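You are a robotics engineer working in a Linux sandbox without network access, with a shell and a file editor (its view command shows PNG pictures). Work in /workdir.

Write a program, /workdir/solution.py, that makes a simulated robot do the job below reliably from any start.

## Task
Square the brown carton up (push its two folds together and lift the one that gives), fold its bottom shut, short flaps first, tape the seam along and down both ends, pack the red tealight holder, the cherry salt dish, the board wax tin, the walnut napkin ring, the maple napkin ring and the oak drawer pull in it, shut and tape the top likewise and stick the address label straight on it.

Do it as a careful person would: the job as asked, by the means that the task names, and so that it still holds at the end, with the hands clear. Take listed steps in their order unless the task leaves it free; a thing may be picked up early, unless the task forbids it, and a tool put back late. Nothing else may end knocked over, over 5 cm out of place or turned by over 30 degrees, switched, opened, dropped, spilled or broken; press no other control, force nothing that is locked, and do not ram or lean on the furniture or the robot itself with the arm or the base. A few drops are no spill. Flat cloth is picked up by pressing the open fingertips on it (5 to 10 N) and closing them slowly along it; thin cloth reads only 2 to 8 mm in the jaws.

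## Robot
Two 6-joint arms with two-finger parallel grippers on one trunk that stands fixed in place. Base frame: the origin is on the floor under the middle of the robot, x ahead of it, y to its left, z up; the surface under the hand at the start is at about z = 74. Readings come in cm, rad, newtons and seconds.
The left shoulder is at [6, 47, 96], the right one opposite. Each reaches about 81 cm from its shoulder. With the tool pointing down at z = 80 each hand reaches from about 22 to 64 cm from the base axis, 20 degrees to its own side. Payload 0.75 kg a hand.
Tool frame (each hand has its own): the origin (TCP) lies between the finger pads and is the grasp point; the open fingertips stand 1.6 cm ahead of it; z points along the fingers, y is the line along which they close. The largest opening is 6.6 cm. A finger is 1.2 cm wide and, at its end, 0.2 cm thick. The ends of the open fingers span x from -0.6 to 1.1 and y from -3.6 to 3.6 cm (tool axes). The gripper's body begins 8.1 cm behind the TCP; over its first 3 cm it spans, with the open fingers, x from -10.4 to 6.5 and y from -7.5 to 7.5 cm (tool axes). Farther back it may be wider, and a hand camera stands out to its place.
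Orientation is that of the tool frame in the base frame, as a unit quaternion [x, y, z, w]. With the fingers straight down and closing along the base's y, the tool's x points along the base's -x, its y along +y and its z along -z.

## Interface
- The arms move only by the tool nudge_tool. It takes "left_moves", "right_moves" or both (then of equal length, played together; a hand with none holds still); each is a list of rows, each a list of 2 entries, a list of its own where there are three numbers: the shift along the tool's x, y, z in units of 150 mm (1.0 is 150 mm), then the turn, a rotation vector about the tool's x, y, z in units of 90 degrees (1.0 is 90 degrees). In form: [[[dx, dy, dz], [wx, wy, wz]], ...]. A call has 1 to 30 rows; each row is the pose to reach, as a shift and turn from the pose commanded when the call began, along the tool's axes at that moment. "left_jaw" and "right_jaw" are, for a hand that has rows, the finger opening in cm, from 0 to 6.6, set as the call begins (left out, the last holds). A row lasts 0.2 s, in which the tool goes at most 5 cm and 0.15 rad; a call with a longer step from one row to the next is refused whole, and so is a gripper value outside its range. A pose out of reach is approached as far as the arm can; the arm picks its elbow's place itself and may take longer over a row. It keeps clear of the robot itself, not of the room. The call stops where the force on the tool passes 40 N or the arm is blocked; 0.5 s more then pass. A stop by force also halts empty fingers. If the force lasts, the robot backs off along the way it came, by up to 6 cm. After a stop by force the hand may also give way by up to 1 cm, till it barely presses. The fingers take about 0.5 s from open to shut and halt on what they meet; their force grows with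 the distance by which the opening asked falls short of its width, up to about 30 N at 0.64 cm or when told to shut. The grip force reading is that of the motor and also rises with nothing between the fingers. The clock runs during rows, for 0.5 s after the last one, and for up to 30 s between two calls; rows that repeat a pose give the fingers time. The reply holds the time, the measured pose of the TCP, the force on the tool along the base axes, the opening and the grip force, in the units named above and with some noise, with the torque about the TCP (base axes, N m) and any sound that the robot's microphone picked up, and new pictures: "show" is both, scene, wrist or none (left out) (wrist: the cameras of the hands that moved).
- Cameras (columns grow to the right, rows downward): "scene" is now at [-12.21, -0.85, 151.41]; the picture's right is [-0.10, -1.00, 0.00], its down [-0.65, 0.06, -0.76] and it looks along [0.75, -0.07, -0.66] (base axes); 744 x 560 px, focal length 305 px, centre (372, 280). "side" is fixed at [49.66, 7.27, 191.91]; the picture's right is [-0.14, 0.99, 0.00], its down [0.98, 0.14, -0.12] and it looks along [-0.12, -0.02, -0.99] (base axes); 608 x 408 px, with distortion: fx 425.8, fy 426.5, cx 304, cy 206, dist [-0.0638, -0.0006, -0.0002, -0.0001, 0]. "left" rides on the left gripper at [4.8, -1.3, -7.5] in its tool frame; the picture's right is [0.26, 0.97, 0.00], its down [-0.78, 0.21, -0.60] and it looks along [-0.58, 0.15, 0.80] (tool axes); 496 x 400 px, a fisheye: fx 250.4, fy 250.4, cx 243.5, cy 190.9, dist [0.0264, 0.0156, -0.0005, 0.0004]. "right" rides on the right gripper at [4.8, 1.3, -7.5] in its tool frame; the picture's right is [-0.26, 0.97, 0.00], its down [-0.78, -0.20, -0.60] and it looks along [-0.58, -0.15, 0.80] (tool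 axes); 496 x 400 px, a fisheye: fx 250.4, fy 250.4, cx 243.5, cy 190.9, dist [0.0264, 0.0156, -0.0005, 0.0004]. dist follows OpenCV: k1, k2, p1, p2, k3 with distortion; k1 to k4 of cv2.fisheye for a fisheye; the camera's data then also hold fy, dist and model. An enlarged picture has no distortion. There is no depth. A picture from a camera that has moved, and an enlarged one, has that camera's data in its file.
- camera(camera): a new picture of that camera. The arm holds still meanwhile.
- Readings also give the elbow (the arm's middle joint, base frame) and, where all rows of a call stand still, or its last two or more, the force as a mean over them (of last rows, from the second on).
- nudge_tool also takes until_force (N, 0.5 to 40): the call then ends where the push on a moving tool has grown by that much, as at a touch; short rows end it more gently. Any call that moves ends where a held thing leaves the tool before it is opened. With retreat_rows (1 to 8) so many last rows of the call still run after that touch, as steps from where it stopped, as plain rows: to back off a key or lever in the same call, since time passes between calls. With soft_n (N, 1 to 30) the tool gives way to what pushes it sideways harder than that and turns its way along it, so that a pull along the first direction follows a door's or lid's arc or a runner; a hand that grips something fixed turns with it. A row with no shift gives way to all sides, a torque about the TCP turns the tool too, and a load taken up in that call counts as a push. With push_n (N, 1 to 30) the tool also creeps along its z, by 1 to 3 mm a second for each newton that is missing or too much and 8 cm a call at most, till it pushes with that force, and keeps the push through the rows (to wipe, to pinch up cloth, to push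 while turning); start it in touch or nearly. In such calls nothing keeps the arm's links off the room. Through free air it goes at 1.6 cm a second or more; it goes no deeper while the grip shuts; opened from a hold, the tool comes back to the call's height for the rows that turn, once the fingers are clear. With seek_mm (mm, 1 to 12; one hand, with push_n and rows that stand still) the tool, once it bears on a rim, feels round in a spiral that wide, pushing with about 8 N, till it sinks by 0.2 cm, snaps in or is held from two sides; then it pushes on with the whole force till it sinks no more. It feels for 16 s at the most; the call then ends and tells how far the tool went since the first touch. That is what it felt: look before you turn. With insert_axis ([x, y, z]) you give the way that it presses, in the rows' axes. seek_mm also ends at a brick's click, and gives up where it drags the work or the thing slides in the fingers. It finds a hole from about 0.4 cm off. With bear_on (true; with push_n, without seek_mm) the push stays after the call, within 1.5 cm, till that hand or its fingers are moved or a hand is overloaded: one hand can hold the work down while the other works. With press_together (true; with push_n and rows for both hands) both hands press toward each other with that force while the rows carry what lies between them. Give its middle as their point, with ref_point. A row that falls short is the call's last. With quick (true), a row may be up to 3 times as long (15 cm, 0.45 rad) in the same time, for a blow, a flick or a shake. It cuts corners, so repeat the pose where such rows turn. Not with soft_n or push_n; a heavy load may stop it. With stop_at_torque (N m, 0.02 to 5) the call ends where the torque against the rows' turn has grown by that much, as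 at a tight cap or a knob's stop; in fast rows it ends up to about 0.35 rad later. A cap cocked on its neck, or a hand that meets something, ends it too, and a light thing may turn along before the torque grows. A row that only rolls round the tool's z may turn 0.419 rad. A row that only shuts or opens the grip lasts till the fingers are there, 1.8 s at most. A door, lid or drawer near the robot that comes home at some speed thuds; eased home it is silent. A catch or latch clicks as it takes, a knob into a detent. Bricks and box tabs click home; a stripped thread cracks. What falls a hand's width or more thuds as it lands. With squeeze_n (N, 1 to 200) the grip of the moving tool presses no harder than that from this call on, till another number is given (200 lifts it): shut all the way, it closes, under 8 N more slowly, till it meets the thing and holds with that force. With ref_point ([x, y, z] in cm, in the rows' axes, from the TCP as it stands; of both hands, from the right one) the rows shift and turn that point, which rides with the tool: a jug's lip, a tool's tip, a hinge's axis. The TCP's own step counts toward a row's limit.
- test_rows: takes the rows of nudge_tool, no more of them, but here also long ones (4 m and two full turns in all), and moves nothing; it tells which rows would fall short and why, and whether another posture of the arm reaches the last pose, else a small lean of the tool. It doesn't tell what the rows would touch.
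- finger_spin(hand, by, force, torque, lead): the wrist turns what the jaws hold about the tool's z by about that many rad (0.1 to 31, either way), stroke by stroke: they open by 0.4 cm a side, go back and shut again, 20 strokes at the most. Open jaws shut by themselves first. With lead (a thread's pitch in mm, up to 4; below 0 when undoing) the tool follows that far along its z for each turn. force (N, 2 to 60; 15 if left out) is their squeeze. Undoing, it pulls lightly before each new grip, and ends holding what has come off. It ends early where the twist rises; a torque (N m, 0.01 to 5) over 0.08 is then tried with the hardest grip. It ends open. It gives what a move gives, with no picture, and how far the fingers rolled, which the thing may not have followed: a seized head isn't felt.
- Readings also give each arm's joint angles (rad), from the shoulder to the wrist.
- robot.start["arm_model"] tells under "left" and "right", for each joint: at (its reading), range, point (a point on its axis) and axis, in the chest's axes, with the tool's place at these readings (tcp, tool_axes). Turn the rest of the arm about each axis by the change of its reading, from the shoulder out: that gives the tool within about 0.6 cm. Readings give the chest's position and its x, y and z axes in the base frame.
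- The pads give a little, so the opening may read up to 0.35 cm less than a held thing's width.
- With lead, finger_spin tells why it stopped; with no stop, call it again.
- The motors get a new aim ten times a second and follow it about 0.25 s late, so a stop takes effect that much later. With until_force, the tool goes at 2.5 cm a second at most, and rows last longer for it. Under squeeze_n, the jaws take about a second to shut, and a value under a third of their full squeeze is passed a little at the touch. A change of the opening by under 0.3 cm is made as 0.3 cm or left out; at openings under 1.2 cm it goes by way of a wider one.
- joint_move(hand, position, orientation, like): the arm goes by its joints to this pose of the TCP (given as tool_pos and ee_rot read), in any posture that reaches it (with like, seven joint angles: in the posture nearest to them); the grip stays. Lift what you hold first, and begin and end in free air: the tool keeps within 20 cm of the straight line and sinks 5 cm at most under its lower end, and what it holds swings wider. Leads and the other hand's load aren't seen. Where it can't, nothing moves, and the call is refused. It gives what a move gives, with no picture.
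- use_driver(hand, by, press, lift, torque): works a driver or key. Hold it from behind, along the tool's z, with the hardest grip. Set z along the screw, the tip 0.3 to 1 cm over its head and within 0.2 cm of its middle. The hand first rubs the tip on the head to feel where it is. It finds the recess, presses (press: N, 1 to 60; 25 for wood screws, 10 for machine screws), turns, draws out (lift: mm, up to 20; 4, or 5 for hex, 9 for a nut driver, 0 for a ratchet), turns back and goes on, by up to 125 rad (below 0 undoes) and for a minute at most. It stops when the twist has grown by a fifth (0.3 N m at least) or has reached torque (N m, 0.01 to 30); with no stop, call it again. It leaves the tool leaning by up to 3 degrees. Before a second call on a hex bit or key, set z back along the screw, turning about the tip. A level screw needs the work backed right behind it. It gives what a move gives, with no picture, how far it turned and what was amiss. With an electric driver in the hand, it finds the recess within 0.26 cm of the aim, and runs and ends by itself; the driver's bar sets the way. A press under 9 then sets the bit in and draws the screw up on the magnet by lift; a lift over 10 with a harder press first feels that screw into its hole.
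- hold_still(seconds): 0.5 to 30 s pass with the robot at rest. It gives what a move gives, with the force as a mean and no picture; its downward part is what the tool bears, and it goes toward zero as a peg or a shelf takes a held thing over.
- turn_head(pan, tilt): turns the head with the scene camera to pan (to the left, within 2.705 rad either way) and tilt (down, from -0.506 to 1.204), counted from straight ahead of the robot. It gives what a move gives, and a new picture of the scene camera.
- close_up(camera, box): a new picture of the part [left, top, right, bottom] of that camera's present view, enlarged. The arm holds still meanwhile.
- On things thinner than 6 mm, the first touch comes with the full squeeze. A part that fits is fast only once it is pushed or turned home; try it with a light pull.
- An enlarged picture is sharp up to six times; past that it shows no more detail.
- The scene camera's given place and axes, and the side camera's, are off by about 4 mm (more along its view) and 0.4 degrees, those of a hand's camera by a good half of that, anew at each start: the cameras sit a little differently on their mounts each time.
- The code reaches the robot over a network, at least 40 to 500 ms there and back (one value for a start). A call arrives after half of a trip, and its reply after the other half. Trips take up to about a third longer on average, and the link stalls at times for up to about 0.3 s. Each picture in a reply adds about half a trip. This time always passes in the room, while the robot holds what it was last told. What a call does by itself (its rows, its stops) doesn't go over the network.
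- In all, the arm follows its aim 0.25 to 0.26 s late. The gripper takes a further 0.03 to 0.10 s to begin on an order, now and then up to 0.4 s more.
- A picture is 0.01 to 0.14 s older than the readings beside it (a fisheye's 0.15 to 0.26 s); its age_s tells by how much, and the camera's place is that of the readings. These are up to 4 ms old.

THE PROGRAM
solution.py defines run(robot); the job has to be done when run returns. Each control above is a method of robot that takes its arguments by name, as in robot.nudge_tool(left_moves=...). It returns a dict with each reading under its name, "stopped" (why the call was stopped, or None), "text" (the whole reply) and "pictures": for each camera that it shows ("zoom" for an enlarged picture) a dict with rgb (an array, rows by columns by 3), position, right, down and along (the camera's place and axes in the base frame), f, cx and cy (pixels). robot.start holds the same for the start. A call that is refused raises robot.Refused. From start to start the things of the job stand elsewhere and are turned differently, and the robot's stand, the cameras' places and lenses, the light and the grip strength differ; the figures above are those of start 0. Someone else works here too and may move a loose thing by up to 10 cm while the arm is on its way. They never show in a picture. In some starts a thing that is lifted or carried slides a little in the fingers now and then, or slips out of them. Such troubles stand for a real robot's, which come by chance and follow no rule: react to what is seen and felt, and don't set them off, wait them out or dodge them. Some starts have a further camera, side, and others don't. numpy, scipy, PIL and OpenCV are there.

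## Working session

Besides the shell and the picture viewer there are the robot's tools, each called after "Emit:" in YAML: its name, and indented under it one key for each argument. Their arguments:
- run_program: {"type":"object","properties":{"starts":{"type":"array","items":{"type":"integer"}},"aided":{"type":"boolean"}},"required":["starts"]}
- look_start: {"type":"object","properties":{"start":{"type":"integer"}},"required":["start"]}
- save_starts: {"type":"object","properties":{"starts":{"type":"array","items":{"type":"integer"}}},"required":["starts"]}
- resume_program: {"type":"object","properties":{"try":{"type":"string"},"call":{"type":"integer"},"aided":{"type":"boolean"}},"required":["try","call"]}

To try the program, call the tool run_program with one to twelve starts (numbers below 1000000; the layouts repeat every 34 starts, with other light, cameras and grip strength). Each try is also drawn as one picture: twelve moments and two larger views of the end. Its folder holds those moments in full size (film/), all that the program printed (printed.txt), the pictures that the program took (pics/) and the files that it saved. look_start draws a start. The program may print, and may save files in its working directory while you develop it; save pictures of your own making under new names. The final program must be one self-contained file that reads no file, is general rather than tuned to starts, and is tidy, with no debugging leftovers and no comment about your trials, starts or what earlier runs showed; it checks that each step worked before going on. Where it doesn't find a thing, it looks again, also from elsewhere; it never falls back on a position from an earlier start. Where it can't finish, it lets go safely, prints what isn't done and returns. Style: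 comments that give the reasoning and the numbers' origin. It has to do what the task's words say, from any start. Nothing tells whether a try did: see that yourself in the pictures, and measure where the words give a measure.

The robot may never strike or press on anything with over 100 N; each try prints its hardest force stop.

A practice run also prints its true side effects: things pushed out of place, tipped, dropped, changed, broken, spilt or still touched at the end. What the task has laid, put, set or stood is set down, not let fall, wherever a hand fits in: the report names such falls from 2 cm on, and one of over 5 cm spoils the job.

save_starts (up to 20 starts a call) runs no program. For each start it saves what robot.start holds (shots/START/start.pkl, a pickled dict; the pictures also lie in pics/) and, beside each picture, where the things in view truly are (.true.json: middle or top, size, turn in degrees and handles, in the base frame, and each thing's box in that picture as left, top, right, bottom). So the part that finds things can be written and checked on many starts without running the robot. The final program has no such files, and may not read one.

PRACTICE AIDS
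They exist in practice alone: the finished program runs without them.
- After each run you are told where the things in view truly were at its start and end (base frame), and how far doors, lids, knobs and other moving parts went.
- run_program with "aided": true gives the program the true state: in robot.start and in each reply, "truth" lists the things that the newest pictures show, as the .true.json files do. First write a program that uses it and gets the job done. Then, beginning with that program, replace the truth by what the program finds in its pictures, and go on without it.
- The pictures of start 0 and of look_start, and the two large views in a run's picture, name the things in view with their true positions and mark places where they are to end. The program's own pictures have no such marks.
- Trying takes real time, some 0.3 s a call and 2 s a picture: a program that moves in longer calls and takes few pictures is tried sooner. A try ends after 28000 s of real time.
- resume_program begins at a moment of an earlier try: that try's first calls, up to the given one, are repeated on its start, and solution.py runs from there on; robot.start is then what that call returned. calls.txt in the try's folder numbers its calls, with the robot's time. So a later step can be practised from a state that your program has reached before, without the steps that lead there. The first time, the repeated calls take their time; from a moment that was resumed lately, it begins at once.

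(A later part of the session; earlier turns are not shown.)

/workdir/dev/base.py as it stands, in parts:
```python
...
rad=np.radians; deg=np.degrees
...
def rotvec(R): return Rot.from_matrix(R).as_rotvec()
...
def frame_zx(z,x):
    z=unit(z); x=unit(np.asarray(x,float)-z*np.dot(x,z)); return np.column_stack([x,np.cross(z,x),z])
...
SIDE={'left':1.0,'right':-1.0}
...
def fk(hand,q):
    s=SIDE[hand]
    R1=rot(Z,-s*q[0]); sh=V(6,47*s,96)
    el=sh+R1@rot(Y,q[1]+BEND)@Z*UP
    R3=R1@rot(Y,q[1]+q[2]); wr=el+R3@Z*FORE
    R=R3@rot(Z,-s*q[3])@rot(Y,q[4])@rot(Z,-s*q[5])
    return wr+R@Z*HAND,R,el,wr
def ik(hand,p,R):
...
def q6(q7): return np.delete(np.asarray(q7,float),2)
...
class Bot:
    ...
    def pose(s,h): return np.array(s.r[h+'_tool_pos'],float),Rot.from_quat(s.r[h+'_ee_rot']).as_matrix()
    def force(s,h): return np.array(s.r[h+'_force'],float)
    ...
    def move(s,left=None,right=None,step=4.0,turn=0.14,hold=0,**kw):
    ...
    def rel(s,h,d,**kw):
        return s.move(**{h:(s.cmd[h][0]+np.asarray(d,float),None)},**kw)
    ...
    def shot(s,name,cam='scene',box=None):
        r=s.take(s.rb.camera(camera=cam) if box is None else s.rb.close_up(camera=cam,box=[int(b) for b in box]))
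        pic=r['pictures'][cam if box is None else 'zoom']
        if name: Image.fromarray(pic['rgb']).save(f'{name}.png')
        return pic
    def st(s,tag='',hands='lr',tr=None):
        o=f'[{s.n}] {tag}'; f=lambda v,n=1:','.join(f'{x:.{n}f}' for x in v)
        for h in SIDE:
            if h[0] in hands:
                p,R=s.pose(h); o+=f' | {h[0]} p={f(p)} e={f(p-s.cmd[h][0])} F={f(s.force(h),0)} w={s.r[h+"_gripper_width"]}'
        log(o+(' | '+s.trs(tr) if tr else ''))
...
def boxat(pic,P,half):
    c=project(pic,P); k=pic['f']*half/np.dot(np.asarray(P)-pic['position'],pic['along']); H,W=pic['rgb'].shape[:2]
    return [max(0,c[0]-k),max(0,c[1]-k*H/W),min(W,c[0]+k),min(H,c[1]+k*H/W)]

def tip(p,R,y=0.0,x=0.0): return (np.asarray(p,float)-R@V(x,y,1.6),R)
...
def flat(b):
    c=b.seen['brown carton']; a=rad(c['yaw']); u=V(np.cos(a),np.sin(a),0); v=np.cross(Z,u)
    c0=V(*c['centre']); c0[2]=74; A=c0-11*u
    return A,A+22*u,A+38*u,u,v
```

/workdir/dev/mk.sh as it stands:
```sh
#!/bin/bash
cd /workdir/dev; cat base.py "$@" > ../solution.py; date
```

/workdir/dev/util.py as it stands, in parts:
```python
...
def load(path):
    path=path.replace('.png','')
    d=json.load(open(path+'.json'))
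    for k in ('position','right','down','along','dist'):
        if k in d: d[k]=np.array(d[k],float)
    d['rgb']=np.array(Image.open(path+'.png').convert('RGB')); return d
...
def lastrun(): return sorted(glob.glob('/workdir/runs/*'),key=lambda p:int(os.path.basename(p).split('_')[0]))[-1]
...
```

Emit:
run_program:
  starts: [27]
  aided: true

```text
start 27: the program ran to its end; ended at 25 s after 21 calls; force stops 0; side effects: carton back is still touched; picture: runs/013_start27/film.png
truly, at the start (base frame, cm): brown carton middle [37.0, 18.4, 74.2], turned -89.0 degrees; red tealight holder middle [51.9, 47.2, 76.9], turned -100.0 degrees; brown carton inside top [32.6, 18.3, 82.3], turned -89.0 degrees; cherry salt dish middle [33.2, 41.6, 76.7], turned -100.0 degrees; board wax tin middle [50.4, 38.6, 76.3], turned -100.0 degrees; walnut napkin ring middle [34.8, 50.3, 76.7], turned -100.0 degrees; maple napkin ring middle [41.8, 40.1, 76.7], turned -100.0 degrees; oak drawer pull middle [43.4, 48.7, 76.9], turned -100.0 degrees; address label middle [49.7, -41.0, 81.5], turned -90.0 degrees; brown carton back bottom flap middle [28.3, 2.2, 75.1], turned to 0.0 degrees (shut 90.0, open 0.0); brown carton back wall middle [37.4, 2.4, 75.1], turned to 178.0 degrees (shut 90.0, open 0.0); brown carton back top flap middle [46.5, 2.6, 75.1], turned to 0.0 degrees (shut 90.0, open 0.0); brown carton front bottom flap middle [27.9, 18.2, 74.2], turned to 0.0 degrees (shut 90.0, open 0.0); brown carton left bottom flap middle [28.2, 21.2, 74.8], turned to 0.0 degrees (shut 90.0, open 0.0); brown carton left wall middle [37.0, 21.4, 74.8], turned to 2.0 degrees (shut 90.0, open 0.0); brown carton front top flap middle [46.2, 18.6, 74.2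], turned to 0.0 degrees (shut 90.0, open 0.0)
truly, at the end (base frame, cm): brown carton middle [37.4, 12.4, 74.6], turned -87.0 degrees; red tealight holder middle [51.9, 47.2, 76.9], turned -100.0 degrees; brown carton inside top [33.0, 11.9, 82.7], turned -87.0 degrees; cherry salt dish middle [33.2, 41.6, 76.7], turned -100.0 degrees; board wax tin middle [50.4, 38.6, 76.3], turned -100.0 degrees; walnut napkin ring middle [34.8, 50.3, 76.7], turned -100.0 degrees; maple napkin ring middle [41.8, 40.1, 76.7], turned -100.0 degrees; oak drawer pull middle [43.4, 48.7, 76.9], turned -100.0 degrees; address label middle [49.7, -41.0, 81.5], turned -90.0 degrees; brown carton right wall middle [38.3, -6.6, 74.2], turned to 2.0 degrees (shut 90.0, open 0.0); brown carton back wall middle [38.2, -3.6, 74.9], turned to 178.0 degrees (shut 90.0, open 0.0); brown carton right bottom flap middle [29.6, -7.0, 74.2], turned to 0.0 degrees (shut 90.0, open 0.0); brown carton right top flap middle [47.0, -6.2, 74.2], turned to 0.0 degrees (shut 90.0, open 0.0); brown carton left wall middle [37.3, 15.4, 75.3], turned to 2.0 degrees (shut 90.0, open 0.0); brown carton back bottom flap middle [29.0, -4.0, 74.9], turned to 0.0 degrees (shut 90.0, open 0.0); brown carton back top flap middle [47.3, -3.2, 74.9], turned to 0.0 degrees (shut 90.0, open 0.0)
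truly, parts that move: brown carton back bottom flap turns from 90 (shut) to 0 (open) degrees: 0 at the start, 0 to 0 on the way, 0 at the end; brown carton back wall turns from 90 (shut) to 0 (open) degrees: 178 at the start, 178 to 178 on the way, 178 at the end; brown carton back top flap turns from 90 (shut) to 0 (open) degrees: 0 at the start, 0 to 0 on the way, 0 at the end; brown carton front bottom flap turns from 90 (shut) to 0 (open) degrees: 0 at the start, 0 to 0 on the way, 0 at the end; brown carton left bottom flap turns from 90 (shut) to 0 (open) degrees: 0 at the start, 0 to 0 on the way, 0 at the end; brown carton left wall turns from 90 (shut) to 0 (open) degrees: 2 at the start, 2 to 2 on the way, 2 at the end; brown carton front top flap turns from 90 (shut) to 0 (open) degrees: 0 at the start, 0 to 0 on the way, 0 at the end; brown carton left top flap turns from 90 (shut) to 0 (open) degrees: 0 at the start, 0 to 0 on the way, 0 at the end
```

```bash
cd /workdir && dev/L; python3 dev/util.py 4 400 'h*.png' 'k*.png' s.png
```

```text
runs/013_start27
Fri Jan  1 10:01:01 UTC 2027
[2]  | l p=37.2,32.2,77.8 e=0.5,0.1,0.4 F=2,0,0 w=0.0 | r p=37.6,-11.1,78.1 e=0.1,0.3,0.7 F=0,1,2 w=0.0
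  stopped: row 1 (left hand): TOUCH
[3] down | l p=37.0,32.2,75.6 e=0.0,0.0,0.0 F=1,-1,4 w=0.0
  stopped: row 1 (right hand): TOUCH
[4] down | r p=37.6,-11.1,75.6 e=0.0,0.0,0.0 F=-1,-1,4 w=0.0
[7] 0.0 0.45 | l p=36.6,30.2,75.6 e=-0.2,0.2,0.1 F=-3,2,1 w=0.0 | r p=37.5,-9.3,76.2 e=-0.0,-0.2,0.2 F=-3,-3,1 w=0.0 | C [37.0, 18.5, 74.2] yaw -89 tilt 0 lw=2
[10]   sq | l p=37.0,29.8,75.7 e=0.1,1.2,-0.0 F=-4,6,5 w=0.0 | r p=38.1,-8.8,76.8 e=0.7,-0.9,0.0 F=-4,-7,3 w=0.0 | C [37.3, 18.3, 74.2] yaw -89 tilt 0 lw=2
[11]   sq | l p=36.7,27.7,75.9 e=-0.2,0.4,0.1 F=-3,3,2 w=0.0 | r p=37.4,-6.7,77.5 e=-0.1,-0.1,0.1 F=-3,-4,0 w=0.0 | C [37.2, 16.5, 74.2] yaw -89 tilt 0 lw=2
[12]   sq | l p=36.7,26.4,76.2 e=-0.1,0.3,0.2 F=-2,3,3 w=0.0 | r p=37.5,-5.4,78.2 e=0.0,-0.1,0.1 F=-3,-3,1 w=0.0 | C [37.2, 15.6, 74.2] yaw -89 tilt 0 lw=2
[14]   up | l p=36.7,26.3,76.2 e=-0.1,0.3,0.2 F=-3,1,1 w=0.0 | r p=37.1,-5.7,78.8 e=-0.3,-0.4,-1.3 F=0,1,-2 w=0.0 | C [37.3, 15.5, 74.2] yaw -89 tilt 0 lw=2
[18] 0.0 0.25 | l p=36.9,26.4,75.6 e=-0.2,0.2,0.0 F=-2,0,2 w=0.0 | r p=38.1,-13.1,76.3 e=0.3,-0.2,0.5 F=-3,-4,6 w=0.0 | C [37.4, 12.3, 74.6] yaw -87 tilt 2 lw=2
6
```

View /tmp/m.png

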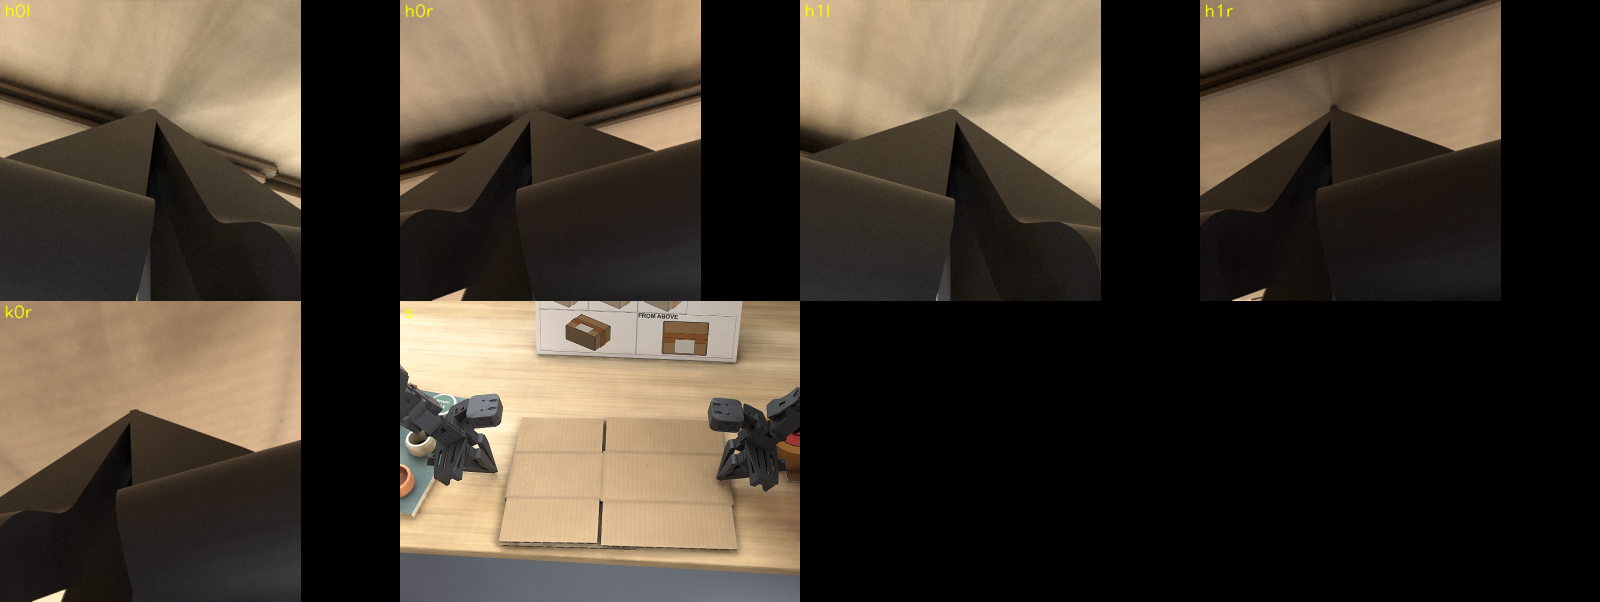

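```bash
cd /workdir/dev && cat > e2.py <<'EOF'
def run(robot):
    b=Bot(robot)
    A,B,C,u,v=flat(b)
    def RLf(t): return frame_zx(-Z*np.cos(t)+u*np.sin(t),-u)
    def RRf(t): return frame_zx(-Z*np.cos(t)-u*np.sin(t),u)
    RL=RLf(rad(28)); RR=RRf(rad(28))
    b.move(left=tip(A-2*u+12*Z,RL),right=tip(C+2*u+12*Z,RR),left_jaw=0,right_jaw=0)
    b.move(left=tip(A-2*u+2*Z,RL),right=tip(C+2*u+2*Z,RR)); b.st()
    z0={}
    for h in SIDE:
        b.rel(h,-4*Z,until_force=8); b.st('down',h[0]); z0[h]=b.pose(h)[0][2]
        if z0[h]>76.7: return
    sc=b.shot(None); box=boxat(sc,B+8*Z,32)
    lw=lambda: b.seen['brown carton left wall']['now']
    for i,(ha,hc) in enumerate([(0.0,0.25),(0.0,0.05),(0.0,0.45),(0.15,0.25)]):
        A,B,C,u,v=flat(b)
        pl=tip(A-2*u,RL)[0]; pr=tip(C+2*u,RR)[0]; pl[2]=z0['left']+ha; pr[2]=z0['right']+hc
        b.move(left=[(pl+3*Z,None),(pl,None)],right=[(pr+3*Z,None),(pr,None)])
        b.move(left=(pl+2.4*u,None),right=(pr-2.4*u,None),step=0.5); b.st(f'{ha} {hc}',tr='lw')
        if np.linalg.norm(flat(b)[0]-A)>1.5: break
        b.move(left=(b.cmd['left'][0]+2.5*u+0.1*Z,None),right=(b.cmd['right'][0]-2.5*u+0.1*Z,None),step=0.7); b.st('  sq',tr='lw')
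        b.shot(f'k{i}r','right',[150,90,340,240])
        for k in range(3):
            if lw()>3 or b.force('left')[1]<6: break
            b.move(left=(b.cmd['left'][0]+0.4*u,None),right=(b.cmd['right'][0]-0.4*u+0.9*Z,None),step=0.5); b.st('  up',tr='lw')
        if lw()>3: break
        b.move(left=(pl+1*u,None),right=(pr-1*u+0.5*Z,None),step=1)
        b.move(left=(pl+3*Z,None),right=(pr+3*Z,None),step=1)
    b.shot('s','scene',box)
EOF
./mk.sh e2.py
```

```text
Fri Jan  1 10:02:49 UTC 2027
```

Emit:
run_program:
  starts: [27]
  aided: true

```text
start 27: the program ran to its end; ended at 56 s after 42 calls; force stops 0; side effects: none; picture: runs/014_start27/film.png
truly, at the start (base frame, cm): brown carton middle [37.0, 18.4, 74.2], turned -89.0 degrees; red tealight holder middle [51.9, 47.2, 76.9], turned -100.0 degrees; brown carton inside top [32.6, 18.3, 82.3], turned -89.0 degrees; cherry salt dish middle [33.2, 41.6, 76.7], turned -100.0 degrees; board wax tin middle [50.4, 38.6, 76.3], turned -100.0 degrees; walnut napkin ring middle [34.8, 50.3, 76.7], turned -100.0 degrees; maple napkin ring middle [41.8, 40.1, 76.7], turned -100.0 degrees; oak drawer pull middle [43.4, 48.7, 76.9], turned -100.0 degrees; address label middle [49.7, -41.0, 81.5], turned -90.0 degrees; brown carton back bottom flap middle [28.3, 2.2, 75.1], turned to 0.0 degrees (shut 90.0, open 0.0); brown carton back wall middle [37.4, 2.4, 75.1], turned to 178.0 degrees (shut 90.0, open 0.0); brown carton back top flap middle [46.5, 2.6, 75.1], turned to 0.0 degrees (shut 90.0, open 0.0); brown carton front bottom flap middle [27.9, 18.2, 74.2], turned to 0.0 degrees (shut 90.0, open 0.0); brown carton left bottom flap middle [28.2, 21.2, 74.8], turned to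 0.0 degrees (shut 90.0, open 0.0); brown carton left wall middle [37.0, 21.4, 74.8], turned to 2.0 degrees (shut 90.0, open 0.0); brown carton front top flap middle [46.2, 18.6, 74.2], turned to 0.0 degrees (shut 90.0, open 0.0)
truly, at the end (base frame, cm): brown carton middle [40.7, 18.8, 74.2], turned -91.0 degrees; red tealight holder middle [51.9, 47.2, 76.9], turned -100.0 degrees; brown carton inside top [36.3, 18.8, 82.3], turned -91.0 degrees; cherry salt dish middle [33.2, 41.6, 76.7], turned -100.0 degrees; board wax tin middle [50.4, 38.6, 76.3], turned -100.0 degrees; walnut napkin ring middle [34.8, 50.3, 76.7], turned -100.0 degrees; maple napkin ring middle [41.8, 40.1, 76.7], turned -100.0 degrees; oak drawer pull middle [43.4, 48.7, 76.9], turned -100.0 degrees; address label middle [49.7, -41.0, 81.5], turned -90.0 degrees; brown carton left wall middle [40.8, 21.8, 74.8], turned to 2.0 degrees (shut 90.0, open 0.0); brown carton right wall middle [40.5, -0.2, 74.5], turned to 2.0 degrees (shut 90.0, open 0.0); order board middle [42.6, 44.4, 74.6], turned -100.0 degrees; brown carton left bottom flap middle [32.0, 21.9, 74.8], turned to 0.0 degrees (shut 90.0, open 0.0); brown carton back wall middle [40.5, 2.8, 75.1], turned to 178.0 degrees (shut 90.0, open 0.0); brown carton right bottom flap middle [31.7, -0.1, 74.5], turned to -0.0 degrees (shut 90.0, open 0.0); brown carton left top flap middle [49.5, 21.7, 74.8], turned to 0.0 degrees (shut 90.0, open 0.0)
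truly, parts that move: brown carton back bottom flap turns from 90 (shut) to 0 (open) degrees: 0 at the start, 0 to 0 on the way, 0 at the end; brown carton back wall turns from 90 (shut) to 0 (open) degrees: 178 at the start, 178 to 178 on the way, 178 at the end; brown carton back top flap turns from 90 (shut) to 0 (open) degrees: 0 at the start, 0 to 0 on the way, 0 at the end; brown carton front bottom flap turns from 90 (shut) to 0 (open) degrees: 0 at the start, 0 to 0 on the way, 0 at the end; brown carton left bottom flap turns from 90 (shut) to 0 (open) degrees: 0 at the start, 0 to 0 on the way, 0 at the end; brown carton left wall turns from 90 (shut) to 0 (open) degrees: 2 at the start, 2 to 2.1 on the way, 2 at the end; brown carton front top flap turns from 90 (shut) to 0 (open) degrees: 0 at the start, 0 to 0 on the way, 0 at the end; brown carton left top flap turns from 90 (shut) to 0 (open) degrees: 0 at the start, 0 to 0 on the way, 0 at the end
```

```bash
cd /workdir && dev/L; python3 dev/util.py 4 400 'k*.png' s.png
```

```text
runs/014_start27
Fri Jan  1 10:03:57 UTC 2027
[2]  | l p=37.3,32.2,77.8 e=0.5,0.1,0.4 F=2,0,1 w=0.0 | r p=37.6,-11.1,78.1 e=0.1,0.3,0.6 F=0,0,2 w=0.0
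  stopped: row 1 (left hand): TOUCH
[3] down | l p=37.0,32.2,75.6 e=0.0,0.0,0.0 F=2,-1,4 w=0.0
  stopped: row 1 (right hand): TOUCH
[4] down | r p=37.5,-11.2,75.6 e=0.0,0.0,0.0 F=-1,-3,5 w=0.0
[7] 0.0 0.25 | l p=36.6,30.1,75.7 e=-0.2,0.4,0.1 F=-4,2,3 w=0.0 | r p=37.6,-9.2,76.0 e=0.2,-0.3,0.1 F=-3,-4,1 w=0.0 | C [37.1, 18.5, 74.2] yaw -89 tilt 0 lw=2
[8]   sq | l p=37.8,30.0,75.8 e=1.0,2.8,0.1 F=-7,19,11 w=0.0 | r p=39.7,-8.9,76.0 e=2.3,-2.5,0.1 F=-4,-18,8 w=0.0 | C [37.7, 18.7, 74.2] yaw -91 tilt 0 lw=2
[10]   up | l p=38.0,29.8,75.8 e=1.2,3.0,0.1 F=-6,19,11 w=0.0 | r p=39.9,-9.0,76.1 e=2.4,-3.0,-0.8 F=-2,-16,3 w=0.0 | C [37.9, 18.5, 74.2] yaw -91 tilt 0 lw=2
[11]   up | l p=38.2,29.6,75.8 e=1.4,3.2,0.1 F=-6,20,13 w=0.0 | r p=39.8,-9.1,76.1 e=2.4,-3.5,-1.6 F=-2,-16,-1 w=0.0 | C [38.4, 18.3, 74.2] yaw -90 tilt 0 lw=2
[12]   up | l p=38.3,29.5,75.8 e=1.5,3.5,0.1 F=-8,23,16 w=0.0 | r p=39.9,-9.2,76.3 e=2.5,-3.9,-2.3 F=-1,-18,-2 w=0.0 | C [38.6, 18.2, 74.2] yaw -89 tilt 0 lw=2
[16] 0.0 0.05 | l p=37.6,30.2,75.7 e=-0.2,0.4,0.1 F=-4,3,4 w=0.0 | r p=38.7,-9.1,75.8 e=0.2,-0.3,0.1 F=-3,-4,1 w=0.0 | C [38.0, 18.7, 74.2] yaw -89 tilt 0 lw=2
[17]   sq | l p=38.7,30.1,75.7 e=0.9,2.8,0.0 F=-7,17,11 w=0.0 | r p=40.8,-8.9,75.7 e=2.4,-2.6,-0.0 F=-4,-18,6 w=0.0 | C [38.9, 18.7, 74.2] yaw -90 tilt 0 lw=2
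[19]   up | l p=39.0,29.9,75.8 e=1.1,2.9,0.1 F=-6,17,10 w=0.0 | r p=40.8,-9.0,75.7 e=2.4,-3.1,-0.9 F=-2,-16,2 w=0.0 | C [39.2, 18.5, 74.2] yaw -90 tilt 0 lw=2
[20]   up | l p=39.1,29.8,75.8 e=1.3,3.2,0.1 F=-7,19,10 w=0.0 | r p=40.8,-9.1,75.9 e=2.4,-3.5,-1.6 F=-1,-17,-0 w=0.0 | C [39.4, 18.4, 74.2] yaw -90 tilt 0 lw=2
[21]   up | l p=39.3,29.6,75.8 e=1.4,3.5,0.1 F=-8,21,12 w=0.0 | r p=40.9,-9.1,76.0 e=2.5,-4.0,-2.4 F=0,-16,-3 w=0.0 | C [39.6, 18.3, 74.2] yaw -90 tilt 0 lw=2
[25] 0.0 0.45 | l p=38.7,30.3,75.6 e=-0.2,0.4,0.1 F=-4,3,3 w=0.0 | r p=39.8,-9.1,76.2 e=0.2,-0.2,0.2 F=-2,-4,1 w=0.0 | C [39.2, 18.6, 74.2] yaw -89 tilt 0 lw=2
[26]   sq | l p=39.8,30.0,75.8 e=0.9,2.7,0.1 F=-8,17,9 w=0.0 | r p=41.8,-8.9,76.0 e=2.2,-2.5,-0.1 F=-4,-18,6 w=0.0 | C [39.8, 18.7, 74.2] yaw -91 tilt 0 lw=2
[28]   up | l p=40.1,29.8,75.8 e=1.1,2.8,0.1 F=-5,16,9 w=0.0 | r p=41.8,-8.9,76.1 e=2.3,-3.0,-1.0 F=-3,-15,1 w=0.0 | C [40.3, 18.5, 74.2] yaw -89 tilt 0 lw=2
[29]   up | l p=40.2,29.7,75.8 e=1.2,3.2,0.1 F=-6,18,13 w=0.0 | r p=41.8,-9.0,76.2 e=2.3,-3.4,-1.7 F=-2,-16,-2 w=0.0 | C [40.5, 18.5, 74.2] yaw -89 tilt 0 lw=2
[30]   up | l p=40.4,29.6,75.8 e=1.4,3.5,0.1 F=-7,20,14 w=0.0 | r p=41.9,-9.1,76.4 e=2.4,-3.9,-2.4 F=1,-16,-3 w=0.0 | C [40.7, 18.3, 74.3] yaw -89 tilt 0 lw=2
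[34] 0.15 0.25 | l p=39.6,30.2,75.8 e=-0.2,0.3,0.1 F=-3,2,3 w=0.0 | r p=40.0,-8.9,76.0 e=0.2,-0.1,0.2 F=-4,-3,2 w=0.0 | C [39.8, 18.8, 74.2] yaw -90 tilt 0 lw=2
[35]   sq | l p=40.7,30.1,75.9 e=0.9,2.6,0.1 F=-6,15,9 w=0.0 | r p=42.0,-8.6,76.0 e=2.2,-2.3,0.1 F=-4,-17,8 w=0.0 | C [40.4, 19.1, 74.2] yaw -93 tilt 0 lw=2
[37]   up | l p=40.9,29.8,76.0 e=1.1,2.8,0.1 F=-5,15,10 w=0.0 | r p=42.0,-8.6,76.1 e=2.2,-2.8,-0.7 F=-3,-14,0 w=0.0 | C [41.0, 18.9, 74.2] yaw -91 tilt 0 lw=2
[38]   up | l p=41.0,29.7,75.9 e=1.2,3.1,0.1 F=-6,18,12 w=0.0 | r p=42.0,-8.7,76.2 e=2.2,-3.2,-1.5 F=-2,-15,-1 w=0.0 | C [41.2, 18.8, 74.2] yaw -90 tilt 0 lw=2
[39]   up | l p=41.1,29.6,75.9 e=1.3,3.4,0.1 F=-6,19,13 w=0.0 | r p=42.1,-8.7,76.4 e=2.2,-3.6,-2.2 F=-0,-15,-3 w=0.0 | C [41.3, 18.7, 74.3] yaw -90 tilt 0 lw=2
5
```

```bash
cd /workdir && head -c 1500 runs/014_start27/calls.txt; ls runs/014_start27/pics | head -20
```

```text
1 3.1 s nudge_tool
2 4.5 s nudge_tool
3 6.5 s nudge_tool
4 8.8 s nudge_tool
5 8.9 s camera
6 10.2 s nudge_tool
7 11.9 s nudge_tool
8 13.4 s nudge_tool
9 13.6 s close_up
10 15.0 s nudge_tool
11 16.1 s nudge_tool
12 17.3 s nudge_tool
13 19.2 s nudge_tool
14 20.7 s nudge_tool
15 21.8 s nudge_tool
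16 23.5 s nudge_tool
17 25.0 s nudge_tool
18 25.2 s close_up
19 26.6 s nudge_tool
20 27.7 s nudge_tool
21 28.9 s nudge_tool
22 30.8 s nudge_tool
23 32.3 s nudge_tool
24 33.4 s nudge_tool
25 35.1 s nudge_tool
26 36.6 s nudge_tool
27 36.8 s close_up
28 38.2 s nudge_tool
29 39.4 s nudge_tool
30 40.5 s nudge_tool
31 42.4 s nudge_tool
32 43.9 s nudge_tool
33 45.0 s nudge_tool
34 46.7 s nudge_tool
35 48.2 s nudge_tool
36 48.5 s close_up
37 49.9 s nudge_tool
38 51.0 s nudge_tool
39 52.1 s nudge_tool
40 54.0 s nudge_tool
41 55.5 s nudge_tool
42 55.7 s close_up
000_left.json
000_left.png
000_right.json
000_right.png
000_scene.json
000_scene.png
000_side.json
000_side.png
006_scene.json
006_scene.png
010_zoom.json
010_zoom.png
021_zoom.json
021_zoom.png
032_zoom.json
032_zoom.png
043_zoom.json
043_zoom.png
051_zoom.json
051_zoom.png
```

View runs/014_start27/film.png

```text
The path runs/014_start27/film.png is not an absolute path, it should start with `/`. Maybe you meant /runs/014_start27/film.png?
```

```bash
cd /workdir/dev && python3 - <<'EOF'
s=open('base.py').read()
s=s.replace("""        o=f'[{s.n}] {tag}'; f=lambda""","""        with open('rec.pkl','ab') as fh: pickle.dump(dict(n=s.n,tag=tag,cmd=dict(s.cmd),truth=s.truth,r={k:v for k,v in s.r.items() if k not in('pictures','text','truth','arm_model')}),fh)
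        o=f'[{s.n}] {tag}'; f=lambda""")
open('base.py','w').write(s)
s=open('util.py').read()
s+='''
def recs(run=None):
    out=[]
    with open((run or lastrun())+'/rec.pkl','rb') as f:
        while True:
            try: out.append(pickle.load(f))
            except EOFError: return out
def jac(h,q):
    p,R=fk(h,q)[:2]; J=np.zeros((6,6))
    for i in range(6):
        d=np.zeros(6); d[i]=1e-5; p2,R2=fk(h,q+d)[:2]; J[:3,i]=(p2-p)/1e-5; J[3:,i]=rotvec(R2@R.T)/1e-5
    return J
'''
open('util.py','w').write(s)
EOF
cat > e2.py <<'EOF'
def run(robot):
    b=Bot(robot)
    A,B,C,u,v=flat(b)
    def RLf(t): return frame_zx(-Z*np.cos(t)+u*np.sin(t),-u)
    def RRf(t): return frame_zx(-Z*np.cos(t)-u*np.sin(t),u)
    RL=RLf(rad(28)); RR=RRf(rad(28))
    b.move(left=tip(A-2*u+12*Z,RL),right=tip(C+2*u+12*Z,RR),left_jaw=0,right_jaw=0); b.st()
    b.move(left=tip(A-2*u+2*Z,RL),right=tip(C+2*u+2*Z,RR)); b.st()
    z0={}
    for h in SIDE:
        b.rel(h,-4*Z,until_force=8); b.st('down',h[0]); z0[h]=b.pose(h)[0][2]
        if z0[h]>76.7: return
    sc=b.shot(None); box=boxat(sc,B+8*Z,32)
    lw=lambda: b.seen['brown carton left wall']['now']
    for i,(ha,hc) in enumerate([(0.0,0.3),(0.0,0.05),(0.0,0.5)]):
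        A,B,C,u,v=flat(b)
        pl=tip(A-2*u,RL)[0]; pr=tip(C+2*u,RR)[0]; pl[2]=z0['left']+ha; pr[2]=z0['right']+hc
        b.move(left=[(pl+3*Z,None),(pl,None)],right=[(pr+3*Z,None),(pr,None)])
        b.move(left=(pl+2.4*u,None),right=(pr-2.4*u,None),step=0.5); b.st(f'{ha} {hc}',tr='lw')
        if np.linalg.norm(flat(b)[0]-A)>1.5: break
        b.move(left=(b.cmd['left'][0]+2.5*u+1*Z-0.7*v,None),right=(b.cmd['right'][0]-2.5*u+1.2*Z-1.5*v,None),step=0.5); b.st('  sq',tr='lw')
        for k in range(5):
            if lw()>30 or b.force('left')[1]<6: break
            b.move(left=(b.cmd['left'][0]+0.4*u+0.2*Z,None),right=(b.cmd['right'][0]-0.4*u+1.3*Z,None),step=0.5); b.st('  up',tr='lw')
        b.shot(f'k{i}r','right',[150,90,340,240])
        if lw()>3: break
        b.move(left=(pl+1*u,None),right=(pr-1*u+0.5*Z,None),step=1)
        b.move(left=(pl+3*Z,None),right=(pr+3*Z,None),step=1)
    b.shot('s','scene',box)
EOF
./mk.sh e2.py
```

```text
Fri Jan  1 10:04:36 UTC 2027
```

Emit:
run_program:
  starts: [27]
  aided: true

```text
start 27: the program ran to its end; ended at 38 s after 26 calls; force stops 2, the hardest at 46 N; side effects: none; picture: runs/015_start27/film.png
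truly, at the start (base frame, cm): brown carton middle [37.0, 18.4, 74.2], turned -89.0 degrees; red tealight holder middle [51.9, 47.2, 76.9], turned -100.0 degrees; brown carton inside top [32.6, 18.3, 82.3], turned -89.0 degrees; cherry salt dish middle [33.2, 41.6, 76.7], turned -100.0 degrees; board wax tin middle [50.4, 38.6, 76.3], turned -100.0 degrees; walnut napkin ring middle [34.8, 50.3, 76.7], turned -100.0 degrees; maple napkin ring middle [41.8, 40.1, 76.7], turned -100.0 degrees; oak drawer pull middle [43.4, 48.7, 76.9], turned -100.0 degrees; address label middle [49.7, -41.0, 81.5], turned -90.0 degrees; brown carton back bottom flap middle [28.3, 2.2, 75.1], turned to 0.0 degrees (shut 90.0, open 0.0); brown carton back wall middle [37.4, 2.4, 75.1], turned to 178.0 degrees (shut 90.0, open 0.0); brown carton back top flap middle [46.5, 2.6, 75.1], turned to 0.0 degrees (shut 90.0, open 0.0); brown carton front bottom flap middle [27.9, 18.2, 74.2], turned to 0.0 degrees (shut 90.0, open 0.0); brown carton left bottom flap middle [28.2, 21.2, 74.8], turned to 0.0 degrees (shut 90.0, open 0.0); brown carton left wall middle [37.0, 21.4, 74.8], turned to 2.0 degrees (shut 90.0, open 0.0); brown carton front top flap middle [46.2, 18.6, 74.2], turned to 0.0 degrees (shut 90.0, open 0.0)
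truly, at the end (base frame, cm): brown carton middle [36.4, 21.3, 74.2], turned -89.0 degrees; red tealight holder middle [52.2, 47.4, 76.9], turned -101.0 degrees; brown carton inside top [32.0, 21.2, 82.3], turned -89.0 degrees; cherry salt dish middle [33.4, 42.1, 76.7], turned -101.0 degrees; board wax tin middle [50.5, 38.8, 76.3], turned -100.0 degrees; walnut napkin ring middle [35.1, 50.7, 76.7], turned -101.0 degrees; maple napkin ring middle [42.0, 40.4, 76.7], turned -101.0 degrees; oak drawer pull middle [43.6, 49.1, 76.9], turned -101.0 degrees; address label middle [49.7, -41.0, 81.5], turned -90.0 degrees; order board middle [42.9, 44.7, 74.6], turned -101.0 degrees; brown carton right wall middle [36.8, 2.3, 74.5], turned to 2.0 degrees (shut 90.0, open 0.0); brown carton left wall middle [36.4, 24.3, 74.8], turned to 2.0 degrees (shut 90.0, open 0.0); brown carton back wall middle [36.8, 5.3, 75.1], turned to 178.0 degrees (shut 90.0, open 0.0); brown carton right top flap middle [45.6, 2.5, 74.5], turned to 0.0 degrees (shut 90.0, open 0.0); brown carton right bottom flap middle [28.1, 2.1, 74.5], turned to -0.0 degrees (shut 90.0, open 0.0); brown carton left top flap middle [45.1, 24.5, 74.8], turned to 0.1 degrees (shut 90.0, open 0.0)
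truly, parts that move: brown carton back bottom flap turns from 90 (shut) to 0 (open) degrees: 0 at the start, 0 to 0.1 on the way, 0.1 at the end; brown carton back wall turns from 90 (shut) to 0 (open) degrees: 178 at the start, 178 to 178 on the way, 178 at the end; brown carton back top flap turns from 90 (shut) to 0 (open) degrees: 0 at the start, 0 to 0.1 on the way, 0.1 at the end; brown carton front bottom flap turns from 90 (shut) to 0 (open) degrees: 0 at the start, 0 to 0 on the way, 0 at the end; brown carton left bottom flap turns from 90 (shut) to 0 (open) degrees: 0 at the start, 0 to 0.1 on the way, 0.1 at the end; brown carton left wall turns from 90 (shut) to 0 (open) degrees: 2 at the start, 2 to 2 on the way, 2 at the end; brown carton front top flap turns from 90 (shut) to 0 (open) degrees: 0 at the start, 0 to 0 on the way, 0 at the end; brown carton left top flap turns from 90 (shut) to 0 (open) degrees: 0 at the start, 0 to 0.1 on the way, 0.1 at the end
```

```bash
cd /workdir && dev/L; python3 dev/util.py 4 400 'k*.png' s.png
```

```text
runs/015_start27
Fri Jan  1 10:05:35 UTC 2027
[1]  | l p=36.5,32.4,87.4 e=-0.3,0.2,-0.0 F=-3,1,0 w=0.0 | r p=37.7,-11.2,87.9 e=0.1,0.1,0.5 F=0,0,1 w=0.0
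[2]  | l p=37.3,32.2,77.8 e=0.5,0.1,0.4 F=2,0,1 w=0.0 | r p=37.6,-11.0,78.2 e=0.1,0.3,0.7 F=1,1,2 w=0.0
  stopped: row 1 (left hand): TOUCH
[3] down | l p=37.0,32.2,75.6 e=0.0,0.0,0.0 F=2,-2,3 w=0.0
  stopped: row 1 (right hand): TOUCH
[4] down | r p=37.5,-11.2,75.6 e=0.0,0.0,0.0 F=-2,-3,4 w=0.0
[7] 0.0 0.3 | l p=36.6,30.1,75.7 e=-0.2,0.4,0.1 F=-4,3,3 w=0.0 | r p=37.6,-9.3,76.0 e=0.2,-0.3,0.1 F=-3,-4,1 w=0.0 | C [37.1, 18.5, 74.2] yaw -89 tilt 0 lw=2
[8]   sq | l p=36.9,29.9,75.7 e=0.7,2.6,-0.9 F=1,15,-1 w=0.0 | r p=37.9,-9.2,76.0 e=2.0,-2.8,-1.0 F=-2,-15,-0 w=0.0 | C [37.1, 18.3, 74.2] yaw -89 tilt 0 lw=2
[9]   up | l p=36.8,29.2,76.1 e=0.7,2.3,-0.6 F=0,12,1 w=0.0 | r p=37.7,-9.1,76.2 e=1.7,-3.0,-2.2 F=0,-13,-3 w=0.0 | C [37.1, 18.4, 74.2] yaw -89 tilt 0 lw=2
[10]   up | l p=36.3,27.5,76.5 e=0.2,1.0,-0.4 F=-0,6,1 w=0.0 | r p=36.5,-7.3,77.9 e=0.6,-1.6,-1.8 F=0,-6,-4 w=0.0 | C [36.7, 20.1, 74.7] yaw -91 tilt 3 lw=2
  stopped: row 4 (left hand): passed its limit at 46 N (the readings are from after the stop)
[15] 0.0 0.05 | l p=37.3,35.6,76.7 e=0.0,0.0,0.0 F=1,-0,-0 w=0.0 | r p=37.0,-6.5,75.7 e=0.0,0.0,0.0 F=2,1,2 w=0.0 | C [36.8, 22.2, 74.2] yaw -90 tilt 0 lw=2
[16]   sq | l p=36.6,33.4,77.3 e=-0.0,0.3,-0.4 F=3,-1,-2 w=0.0 | r p=35.2,-4.8,75.9 e=-0.3,-0.8,-0.9 F=-1,-2,-2 w=0.0 | C [36.9, 22.8, 74.2] yaw -90 tilt 0 lw=2
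  stopped: row 2 (left hand): passed its limit at 40 N (the readings are from after the stop)
[21] 0.0 0.5 | l p=37.9,35.6,76.7 e=1.0,1.4,1.2 F=-8,12,29 w=0.07 | r p=37.0,-4.7,77.1 e=0.1,-0.2,1.0 F=-4,-3,1 w=0.0 | C [36.9, 22.8, 74.2] yaw -90 tilt 0 lw=2
[22]   sq | l p=36.3,32.0,76.2 e=0.1,0.3,-0.3 F=4,1,-2 w=0.0 | r p=35.5,-2.3,77.9 e=0.1,-0.3,0.6 F=-2,-3,0 w=0.0 | C [36.5, 21.4, 74.2] yaw -89 tilt 0 lw=2
4
```

```bash
cd /workdir && cat > /tmp/a.py <<'EOF'
import sys; sys.path.insert(0,'/workdir/dev')
from util import *
for r in recs()[:10]:
    for h in SIDE:
        q=q6(r['r'][h+'_joint angles']); qs=ik(h,*r['cmd'][h]); qc=min(qs,key=lambda a:np.abs(a-q).sum())
        J=jac(h,q); F=np.array(r['r'][h+'_force']); M=np.array(r['r'][h+'_moment'])
        tau=J[:3].T@F/100+J[3:].T@M
        print(r['n'],h[0],'q',q,'dq(deg)',deg(q-qc),'tau',tau)
EOF
python3 /tmp/a.py
```

```text
1 l q [ 0.18  0.09  2.22  0.65  0.85 -1.81] dq(deg) [-0.04 -0.27  0.31 -0.88  0.11  0.8 ] tau [ 0.08  0.25  1.19 -0.33  0.6  -0.03]
1 r q [ 0.69  0.36  1.8   0.58  0.74 -1.29] dq(deg) [-0.18 -0.39 -0.16  0.63  0.04 -0.59] tau [-0.06 -0.56 -0.54 -0.   -0.24 -0.09]
2 l q [ 0.18  0.38  2.25  0.92  0.61 -2.18] dq(deg) [-0.04 -0.32 -0.77 -1.15  0.06  0.99] tau [-0.16 -0.43 -0.7   0.12 -0.1  -0.02]
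2 r q [ 0.69  0.57  1.84  0.82  0.54 -1.58] dq(deg) [ 0.05 -0.66 -0.01  1.12  0.25 -1.  ] tau [ 0.1  -0.81 -0.73  0.11 -0.01 -0.04]
3 l q [ 0.17  0.45  2.25  1.    0.57 -2.27] dq(deg) [ 0.04  0.21 -0.1   0.01 -0.04 -0.06] tau [ 0.1  -1.55 -1.63  0.44  0.04  0.01]
3 r q [ 0.69  0.57  1.84  0.82  0.54 -1.57] dq(deg) [ 0.05 -0.61 -0.01  1.    0.13 -0.89] tau [-0.23 -0.34 -0.02 -0.02  0.06  0.01]
4 l q [ 0.18  0.45  2.25  1.    0.57 -2.27] dq(deg) [ 0.1   0.1  -0.1  -0.39 -0.04  0.34] tau [ 0.37 -1.08  0.1   0.17  0.51  0.08]
4 r q [ 0.69  0.63  1.84  0.9   0.5  -1.66] dq(deg) [-0.03  0.1  -0.08 -0.07 -0.06 -0.08] tau [-0.4  -1.18  0.34 -0.05  0.34  0.05]
7 l q [ 0.24  0.45  2.24  1.02  0.55 -2.22] dq(deg) [-0.51 -0.33  0.31 -0.87  0.16  0.08] tau [-0.1  -0.04  1.53 -0.37  0.6  -0.04]
7 r q [ 0.73  0.65  1.79  0.84  0.51 -1.56] dq(deg) [-0.35 -0.19  0.27 -0.09 -0.09 -0.11] tau [-0.12  0.35  1.6  -0.27  0.6   0.01]
8 l q [ 0.26  0.45  2.24  1.01  0.53 -2.13] dq(deg) [-4.06  1.17  0.32 -1.24 -0.58  0.03] tau [-4.72  1.12  1.59 -1.06 -1.87  0.03]
8 r q [ 0.73  0.65  1.77  0.76  0.51 -1.44] dq(deg) [-3.77  0.74  0.75 -1.1   0.1  -0.16] tau [-4.12  2.55  4.67 -1.38  0.59 -0.04]
9 l q [ 0.28  0.43  2.24  1.    0.53 -2.11] dq(deg) [-3.59  0.72  0.38 -1.21 -0.58  0.15] tau [-3.78  0.23  1.15 -0.85 -1.43  0.03]
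9 r q [ 0.74  0.65  1.76  0.72  0.53 -1.38] dq(deg) [-3.75  2.07  0.82 -0.93 -0.26 -0.35] tau [-4.23  3.11  4.08 -1.35  0.15 -0.03]
10 l q [ 0.33  0.43  2.23  1.    0.53 -2.09] dq(deg) [-1.46  0.54  0.22 -0.88 -0.24  0.38] tau [-1.67  0.01  0.71 -0.46 -0.57 -0.02]
10 r q [ 0.78  0.62  1.74  0.69  0.55 -1.33] dq(deg) [-1.71  1.77  0.66 -0.43 -0.37 -0.23] tau [-2.17  2.43  2.49 -0.75  0.11  0.03]
15 l q [ 0.06  0.41  2.27  0.95  0.62 -2.31] dq(deg) [-0.01  0.09 -0.02  0.19 -0.11 -0.21] tau [ 0.    0.01 -0.18  0.06  0.05  0.  ]
15 r q [ 0.78  0.69  1.72  0.8   0.5  -1.48] dq(deg) [ 0.05  0.2  -0.13 -0.1   0.12  0.01] tau [-0.2  -1.34 -1.34  0.13 -0.45 -0.04]
16 l q [ 0.14  0.38  2.29  0.96  0.6  -2.24] dq(deg) [-0.4   0.95 -0.27 -0.23 -0.03 -0.21] tau [-0.02  0.23 -1.06  0.18 -0.38 -0.04]
16 r q [ 0.84  0.69  1.7   0.74  0.5  -1.35] dq(deg) [-0.39  0.7   0.85  0.25 -0.04 -0.19] tau [ 0.03  1.31  1.26 -0.16  0.27  0.02]
```

```bash
cd /workdir/dev && cat > e2.py <<'EOF'
def run(robot):
    b=Bot(robot)
    A,B,C,u,v=flat(b)
    def RLf(t): return frame_zx(-Z*np.cos(t)+u*np.sin(t),-u)
    def RRf(t): return frame_zx(-Z*np.cos(t)-u*np.sin(t),u)
    RL=RLf(rad(30)); RR=RRf(rad(36))
    b.move(left=tip(A-2*u+12*Z,RL),right=tip(C+2*u+12*Z,RR),left_jaw=0,right_jaw=0); b.st()
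    b.move(left=tip(A-2*u+2*Z,RL),right=tip(C+2*u+2*Z,RR)); b.st()
    z0={}
    for h in SIDE:
        b.rel(h,-4*Z,until_force=8); b.st('down',h[0]); z0[h]=b.pose(h)[0][2]
        if z0[h]>76.7: return
    sc=b.shot(None); box=boxat(sc,B+8*Z,32)
    lw=lambda: b.seen['brown carton left wall']['now']
    for i,(ha,hc) in enumerate([(-0.1,0.25),(-0.1,0.05),(-0.1,0.45)]):
        A,B,C,u,v=flat(b)
        pl=tip(A-2*u,RL)[0]; pr=tip(C+2*u,RR)[0]; pl[2]=z0['left']+ha; pr[2]=z0['right']+hc
        b.move(left=[(pl+3*Z,None),(pl,None)],right=[(pr+3*Z,None),(pr,None)])
        b.move(left=(pl+2.4*u,None),right=(pr-2.4*u,None),step=0.5); b.st(f'{ha} {hc}',tr='lw')
        if np.linalg.norm(flat(b)[0]-A)>1.5: break
        b.move(left=(b.cmd['left'][0]+3.3*u+0.3*Z-1.2*v,None),right=(b.cmd['right'][0]-3.3*u+0.8*Z-2.2*v,None),step=0.5); b.st('  sq',tr='lw')
        for k in range(5):
            if lw()>30 or b.force('left')[1]<6: break
            b.move(left=(b.cmd['left'][0]+0.4*u,None),right=(b.cmd['right'][0]-0.4*u+1.2*Z,None),step=0.5); b.st('  up',tr='lw')
            if k==2: b.shot(f'k{i}','scene',boxat(sc,flat(b)[2],8)); b.shot(f'k{i}l','scene',boxat(sc,flat(b)[0],8))
        if lw()>3: break
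        b.move(left=(pl+1*u,None),right=(pr-1*u+1*Z,None),step=1)
        b.move(left=(pl+3*Z,None),right=(pr+3*Z,None),step=1)
    b.shot('s','scene',box)
EOF
./mk.sh e2.py
```

```text
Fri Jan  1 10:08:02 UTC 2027
```

Emit:
run_program:
  starts: [27]
  aided: true

```text
start 27: the program ran to its end; ended at 35 s after 25 calls; force stops 0; side effects: carton right is still touched; carton back is still touched; carton left is still touched; picture: runs/016_start27/film.png
truly, at the start (base frame, cm): brown carton middle [37.0, 18.4, 74.2], turned -89.0 degrees; red tealight holder middle [51.9, 47.2, 76.9], turned -100.0 degrees; brown carton inside top [32.6, 18.3, 82.3], turned -89.0 degrees; cherry salt dish middle [33.2, 41.6, 76.7], turned -100.0 degrees; board wax tin middle [50.4, 38.6, 76.3], turned -100.0 degrees; walnut napkin ring middle [34.8, 50.3, 76.7], turned -100.0 degrees; maple napkin ring middle [41.8, 40.1, 76.7], turned -100.0 degrees; oak drawer pull middle [43.4, 48.7, 76.9], turned -100.0 degrees; address label middle [49.7, -41.0, 81.5], turned -90.0 degrees; brown carton back bottom flap middle [28.3, 2.2, 75.1], turned to 0.0 degrees (shut 90.0, open 0.0); brown carton back wall middle [37.4, 2.4, 75.1], turned to 178.0 degrees (shut 90.0, open 0.0); brown carton back top flap middle [46.5, 2.6, 75.1], turned to 0.0 degrees (shut 90.0, open 0.0); brown carton front bottom flap middle [27.9, 18.2, 74.2], turned to 0.0 degrees (shut 90.0, open 0.0); brown carton left bottom flap middle [28.2, 21.2, 74.8], turned to 0.0 degrees (shut 90.0, open 0.0); brown carton left wall middle [37.0, 21.4, 74.8], turned to 2.0 degrees (shut 90.0, open 0.0); brown carton front top flap middle [46.2, 18.6, 74.2], turned to 0.0 degrees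 (shut 90.0, open 0.0)
truly, at the end (base frame, cm): brown carton middle [37.8, 18.2, 74.4], turned -91.0 degrees; red tealight holder middle [51.9, 47.2, 76.9], turned -100.0 degrees; brown carton inside top [33.4, 18.4, 82.6], turned -91.0 degrees; cherry salt dish middle [33.2, 41.6, 76.7], turned -100.0 degrees; board wax tin middle [50.4, 38.6, 76.3], turned -100.0 degrees; walnut napkin ring middle [34.8, 50.3, 76.7], turned -100.0 degrees; maple napkin ring middle [41.8, 40.1, 76.7], turned -100.0 degrees; oak drawer pull middle [43.4, 48.7, 76.9], turned -100.0 degrees; address label middle [49.7, -41.0, 81.5], turned -90.0 degrees; brown carton left wall middle [37.9, 21.3, 75.5], turned to 5.2 degrees (shut 90.0, open 0.0); brown carton right wall middle [37.5, -0.8, 75.6], turned to 5.2 degrees (shut 90.0, open 0.0); brown carton right top flap middle [46.3, -0.9, 75.6], turned to -0.0 degrees (shut 90.0, open 0.0); brown carton left top flap middle [46.6, 21.1, 75.5], turned to 0.0 degrees (shut 90.0, open 0.0); brown carton back wall middle [37.6, 2.3, 76.7], turned to 174.8 degrees (shut 90.0, open 0.0); brown carton left bottom flap middle [29.1, 21.4, 75.5], turned to 0.0 degrees (shut 90.0, open 0.0); brown carton right bottom flap middle [28.8, -0.6, 75.6], turned to -0.0 degrees (shut 90.0, open 0.0)
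truly, parts that move: brown carton back bottom flap turns from 90 (shut) to 0 (open) degrees: 0 at the start, 0 to 0 on the way, 0 at the end; brown carton back wall turns from 90 (shut) to 0 (open) degrees: 178 at the start, 174.4 to 178 on the way, 174.8 at the end; brown carton back top flap turns from 90 (shut) to 0 (open) degrees: 0 at the start, 0 to 0 on the way, 0 at the end; brown carton front bottom flap turns from 90 (shut) to 0 (open) degrees: 0 at the start, 0 to 0 on the way, 0 at the end; brown carton left bottom flap turns from 90 (shut) to 0 (open) degrees: 0 at the start, 0 to 0 on the way, 0 at the end; brown carton left wall turns from 90 (shut) to 0 (open) degrees: 2 at the start, 2 to 5.6 on the way, 5.2 at the end; brown carton front top flap turns from 90 (shut) to 0 (open) degrees: 0 at the start, 0 to 0 on the way, 0 at the end; brown carton left top flap turns from 90 (shut) to 0 (open) degrees: 0 at the start, 0 to 0 on the way, 0 at the end
```

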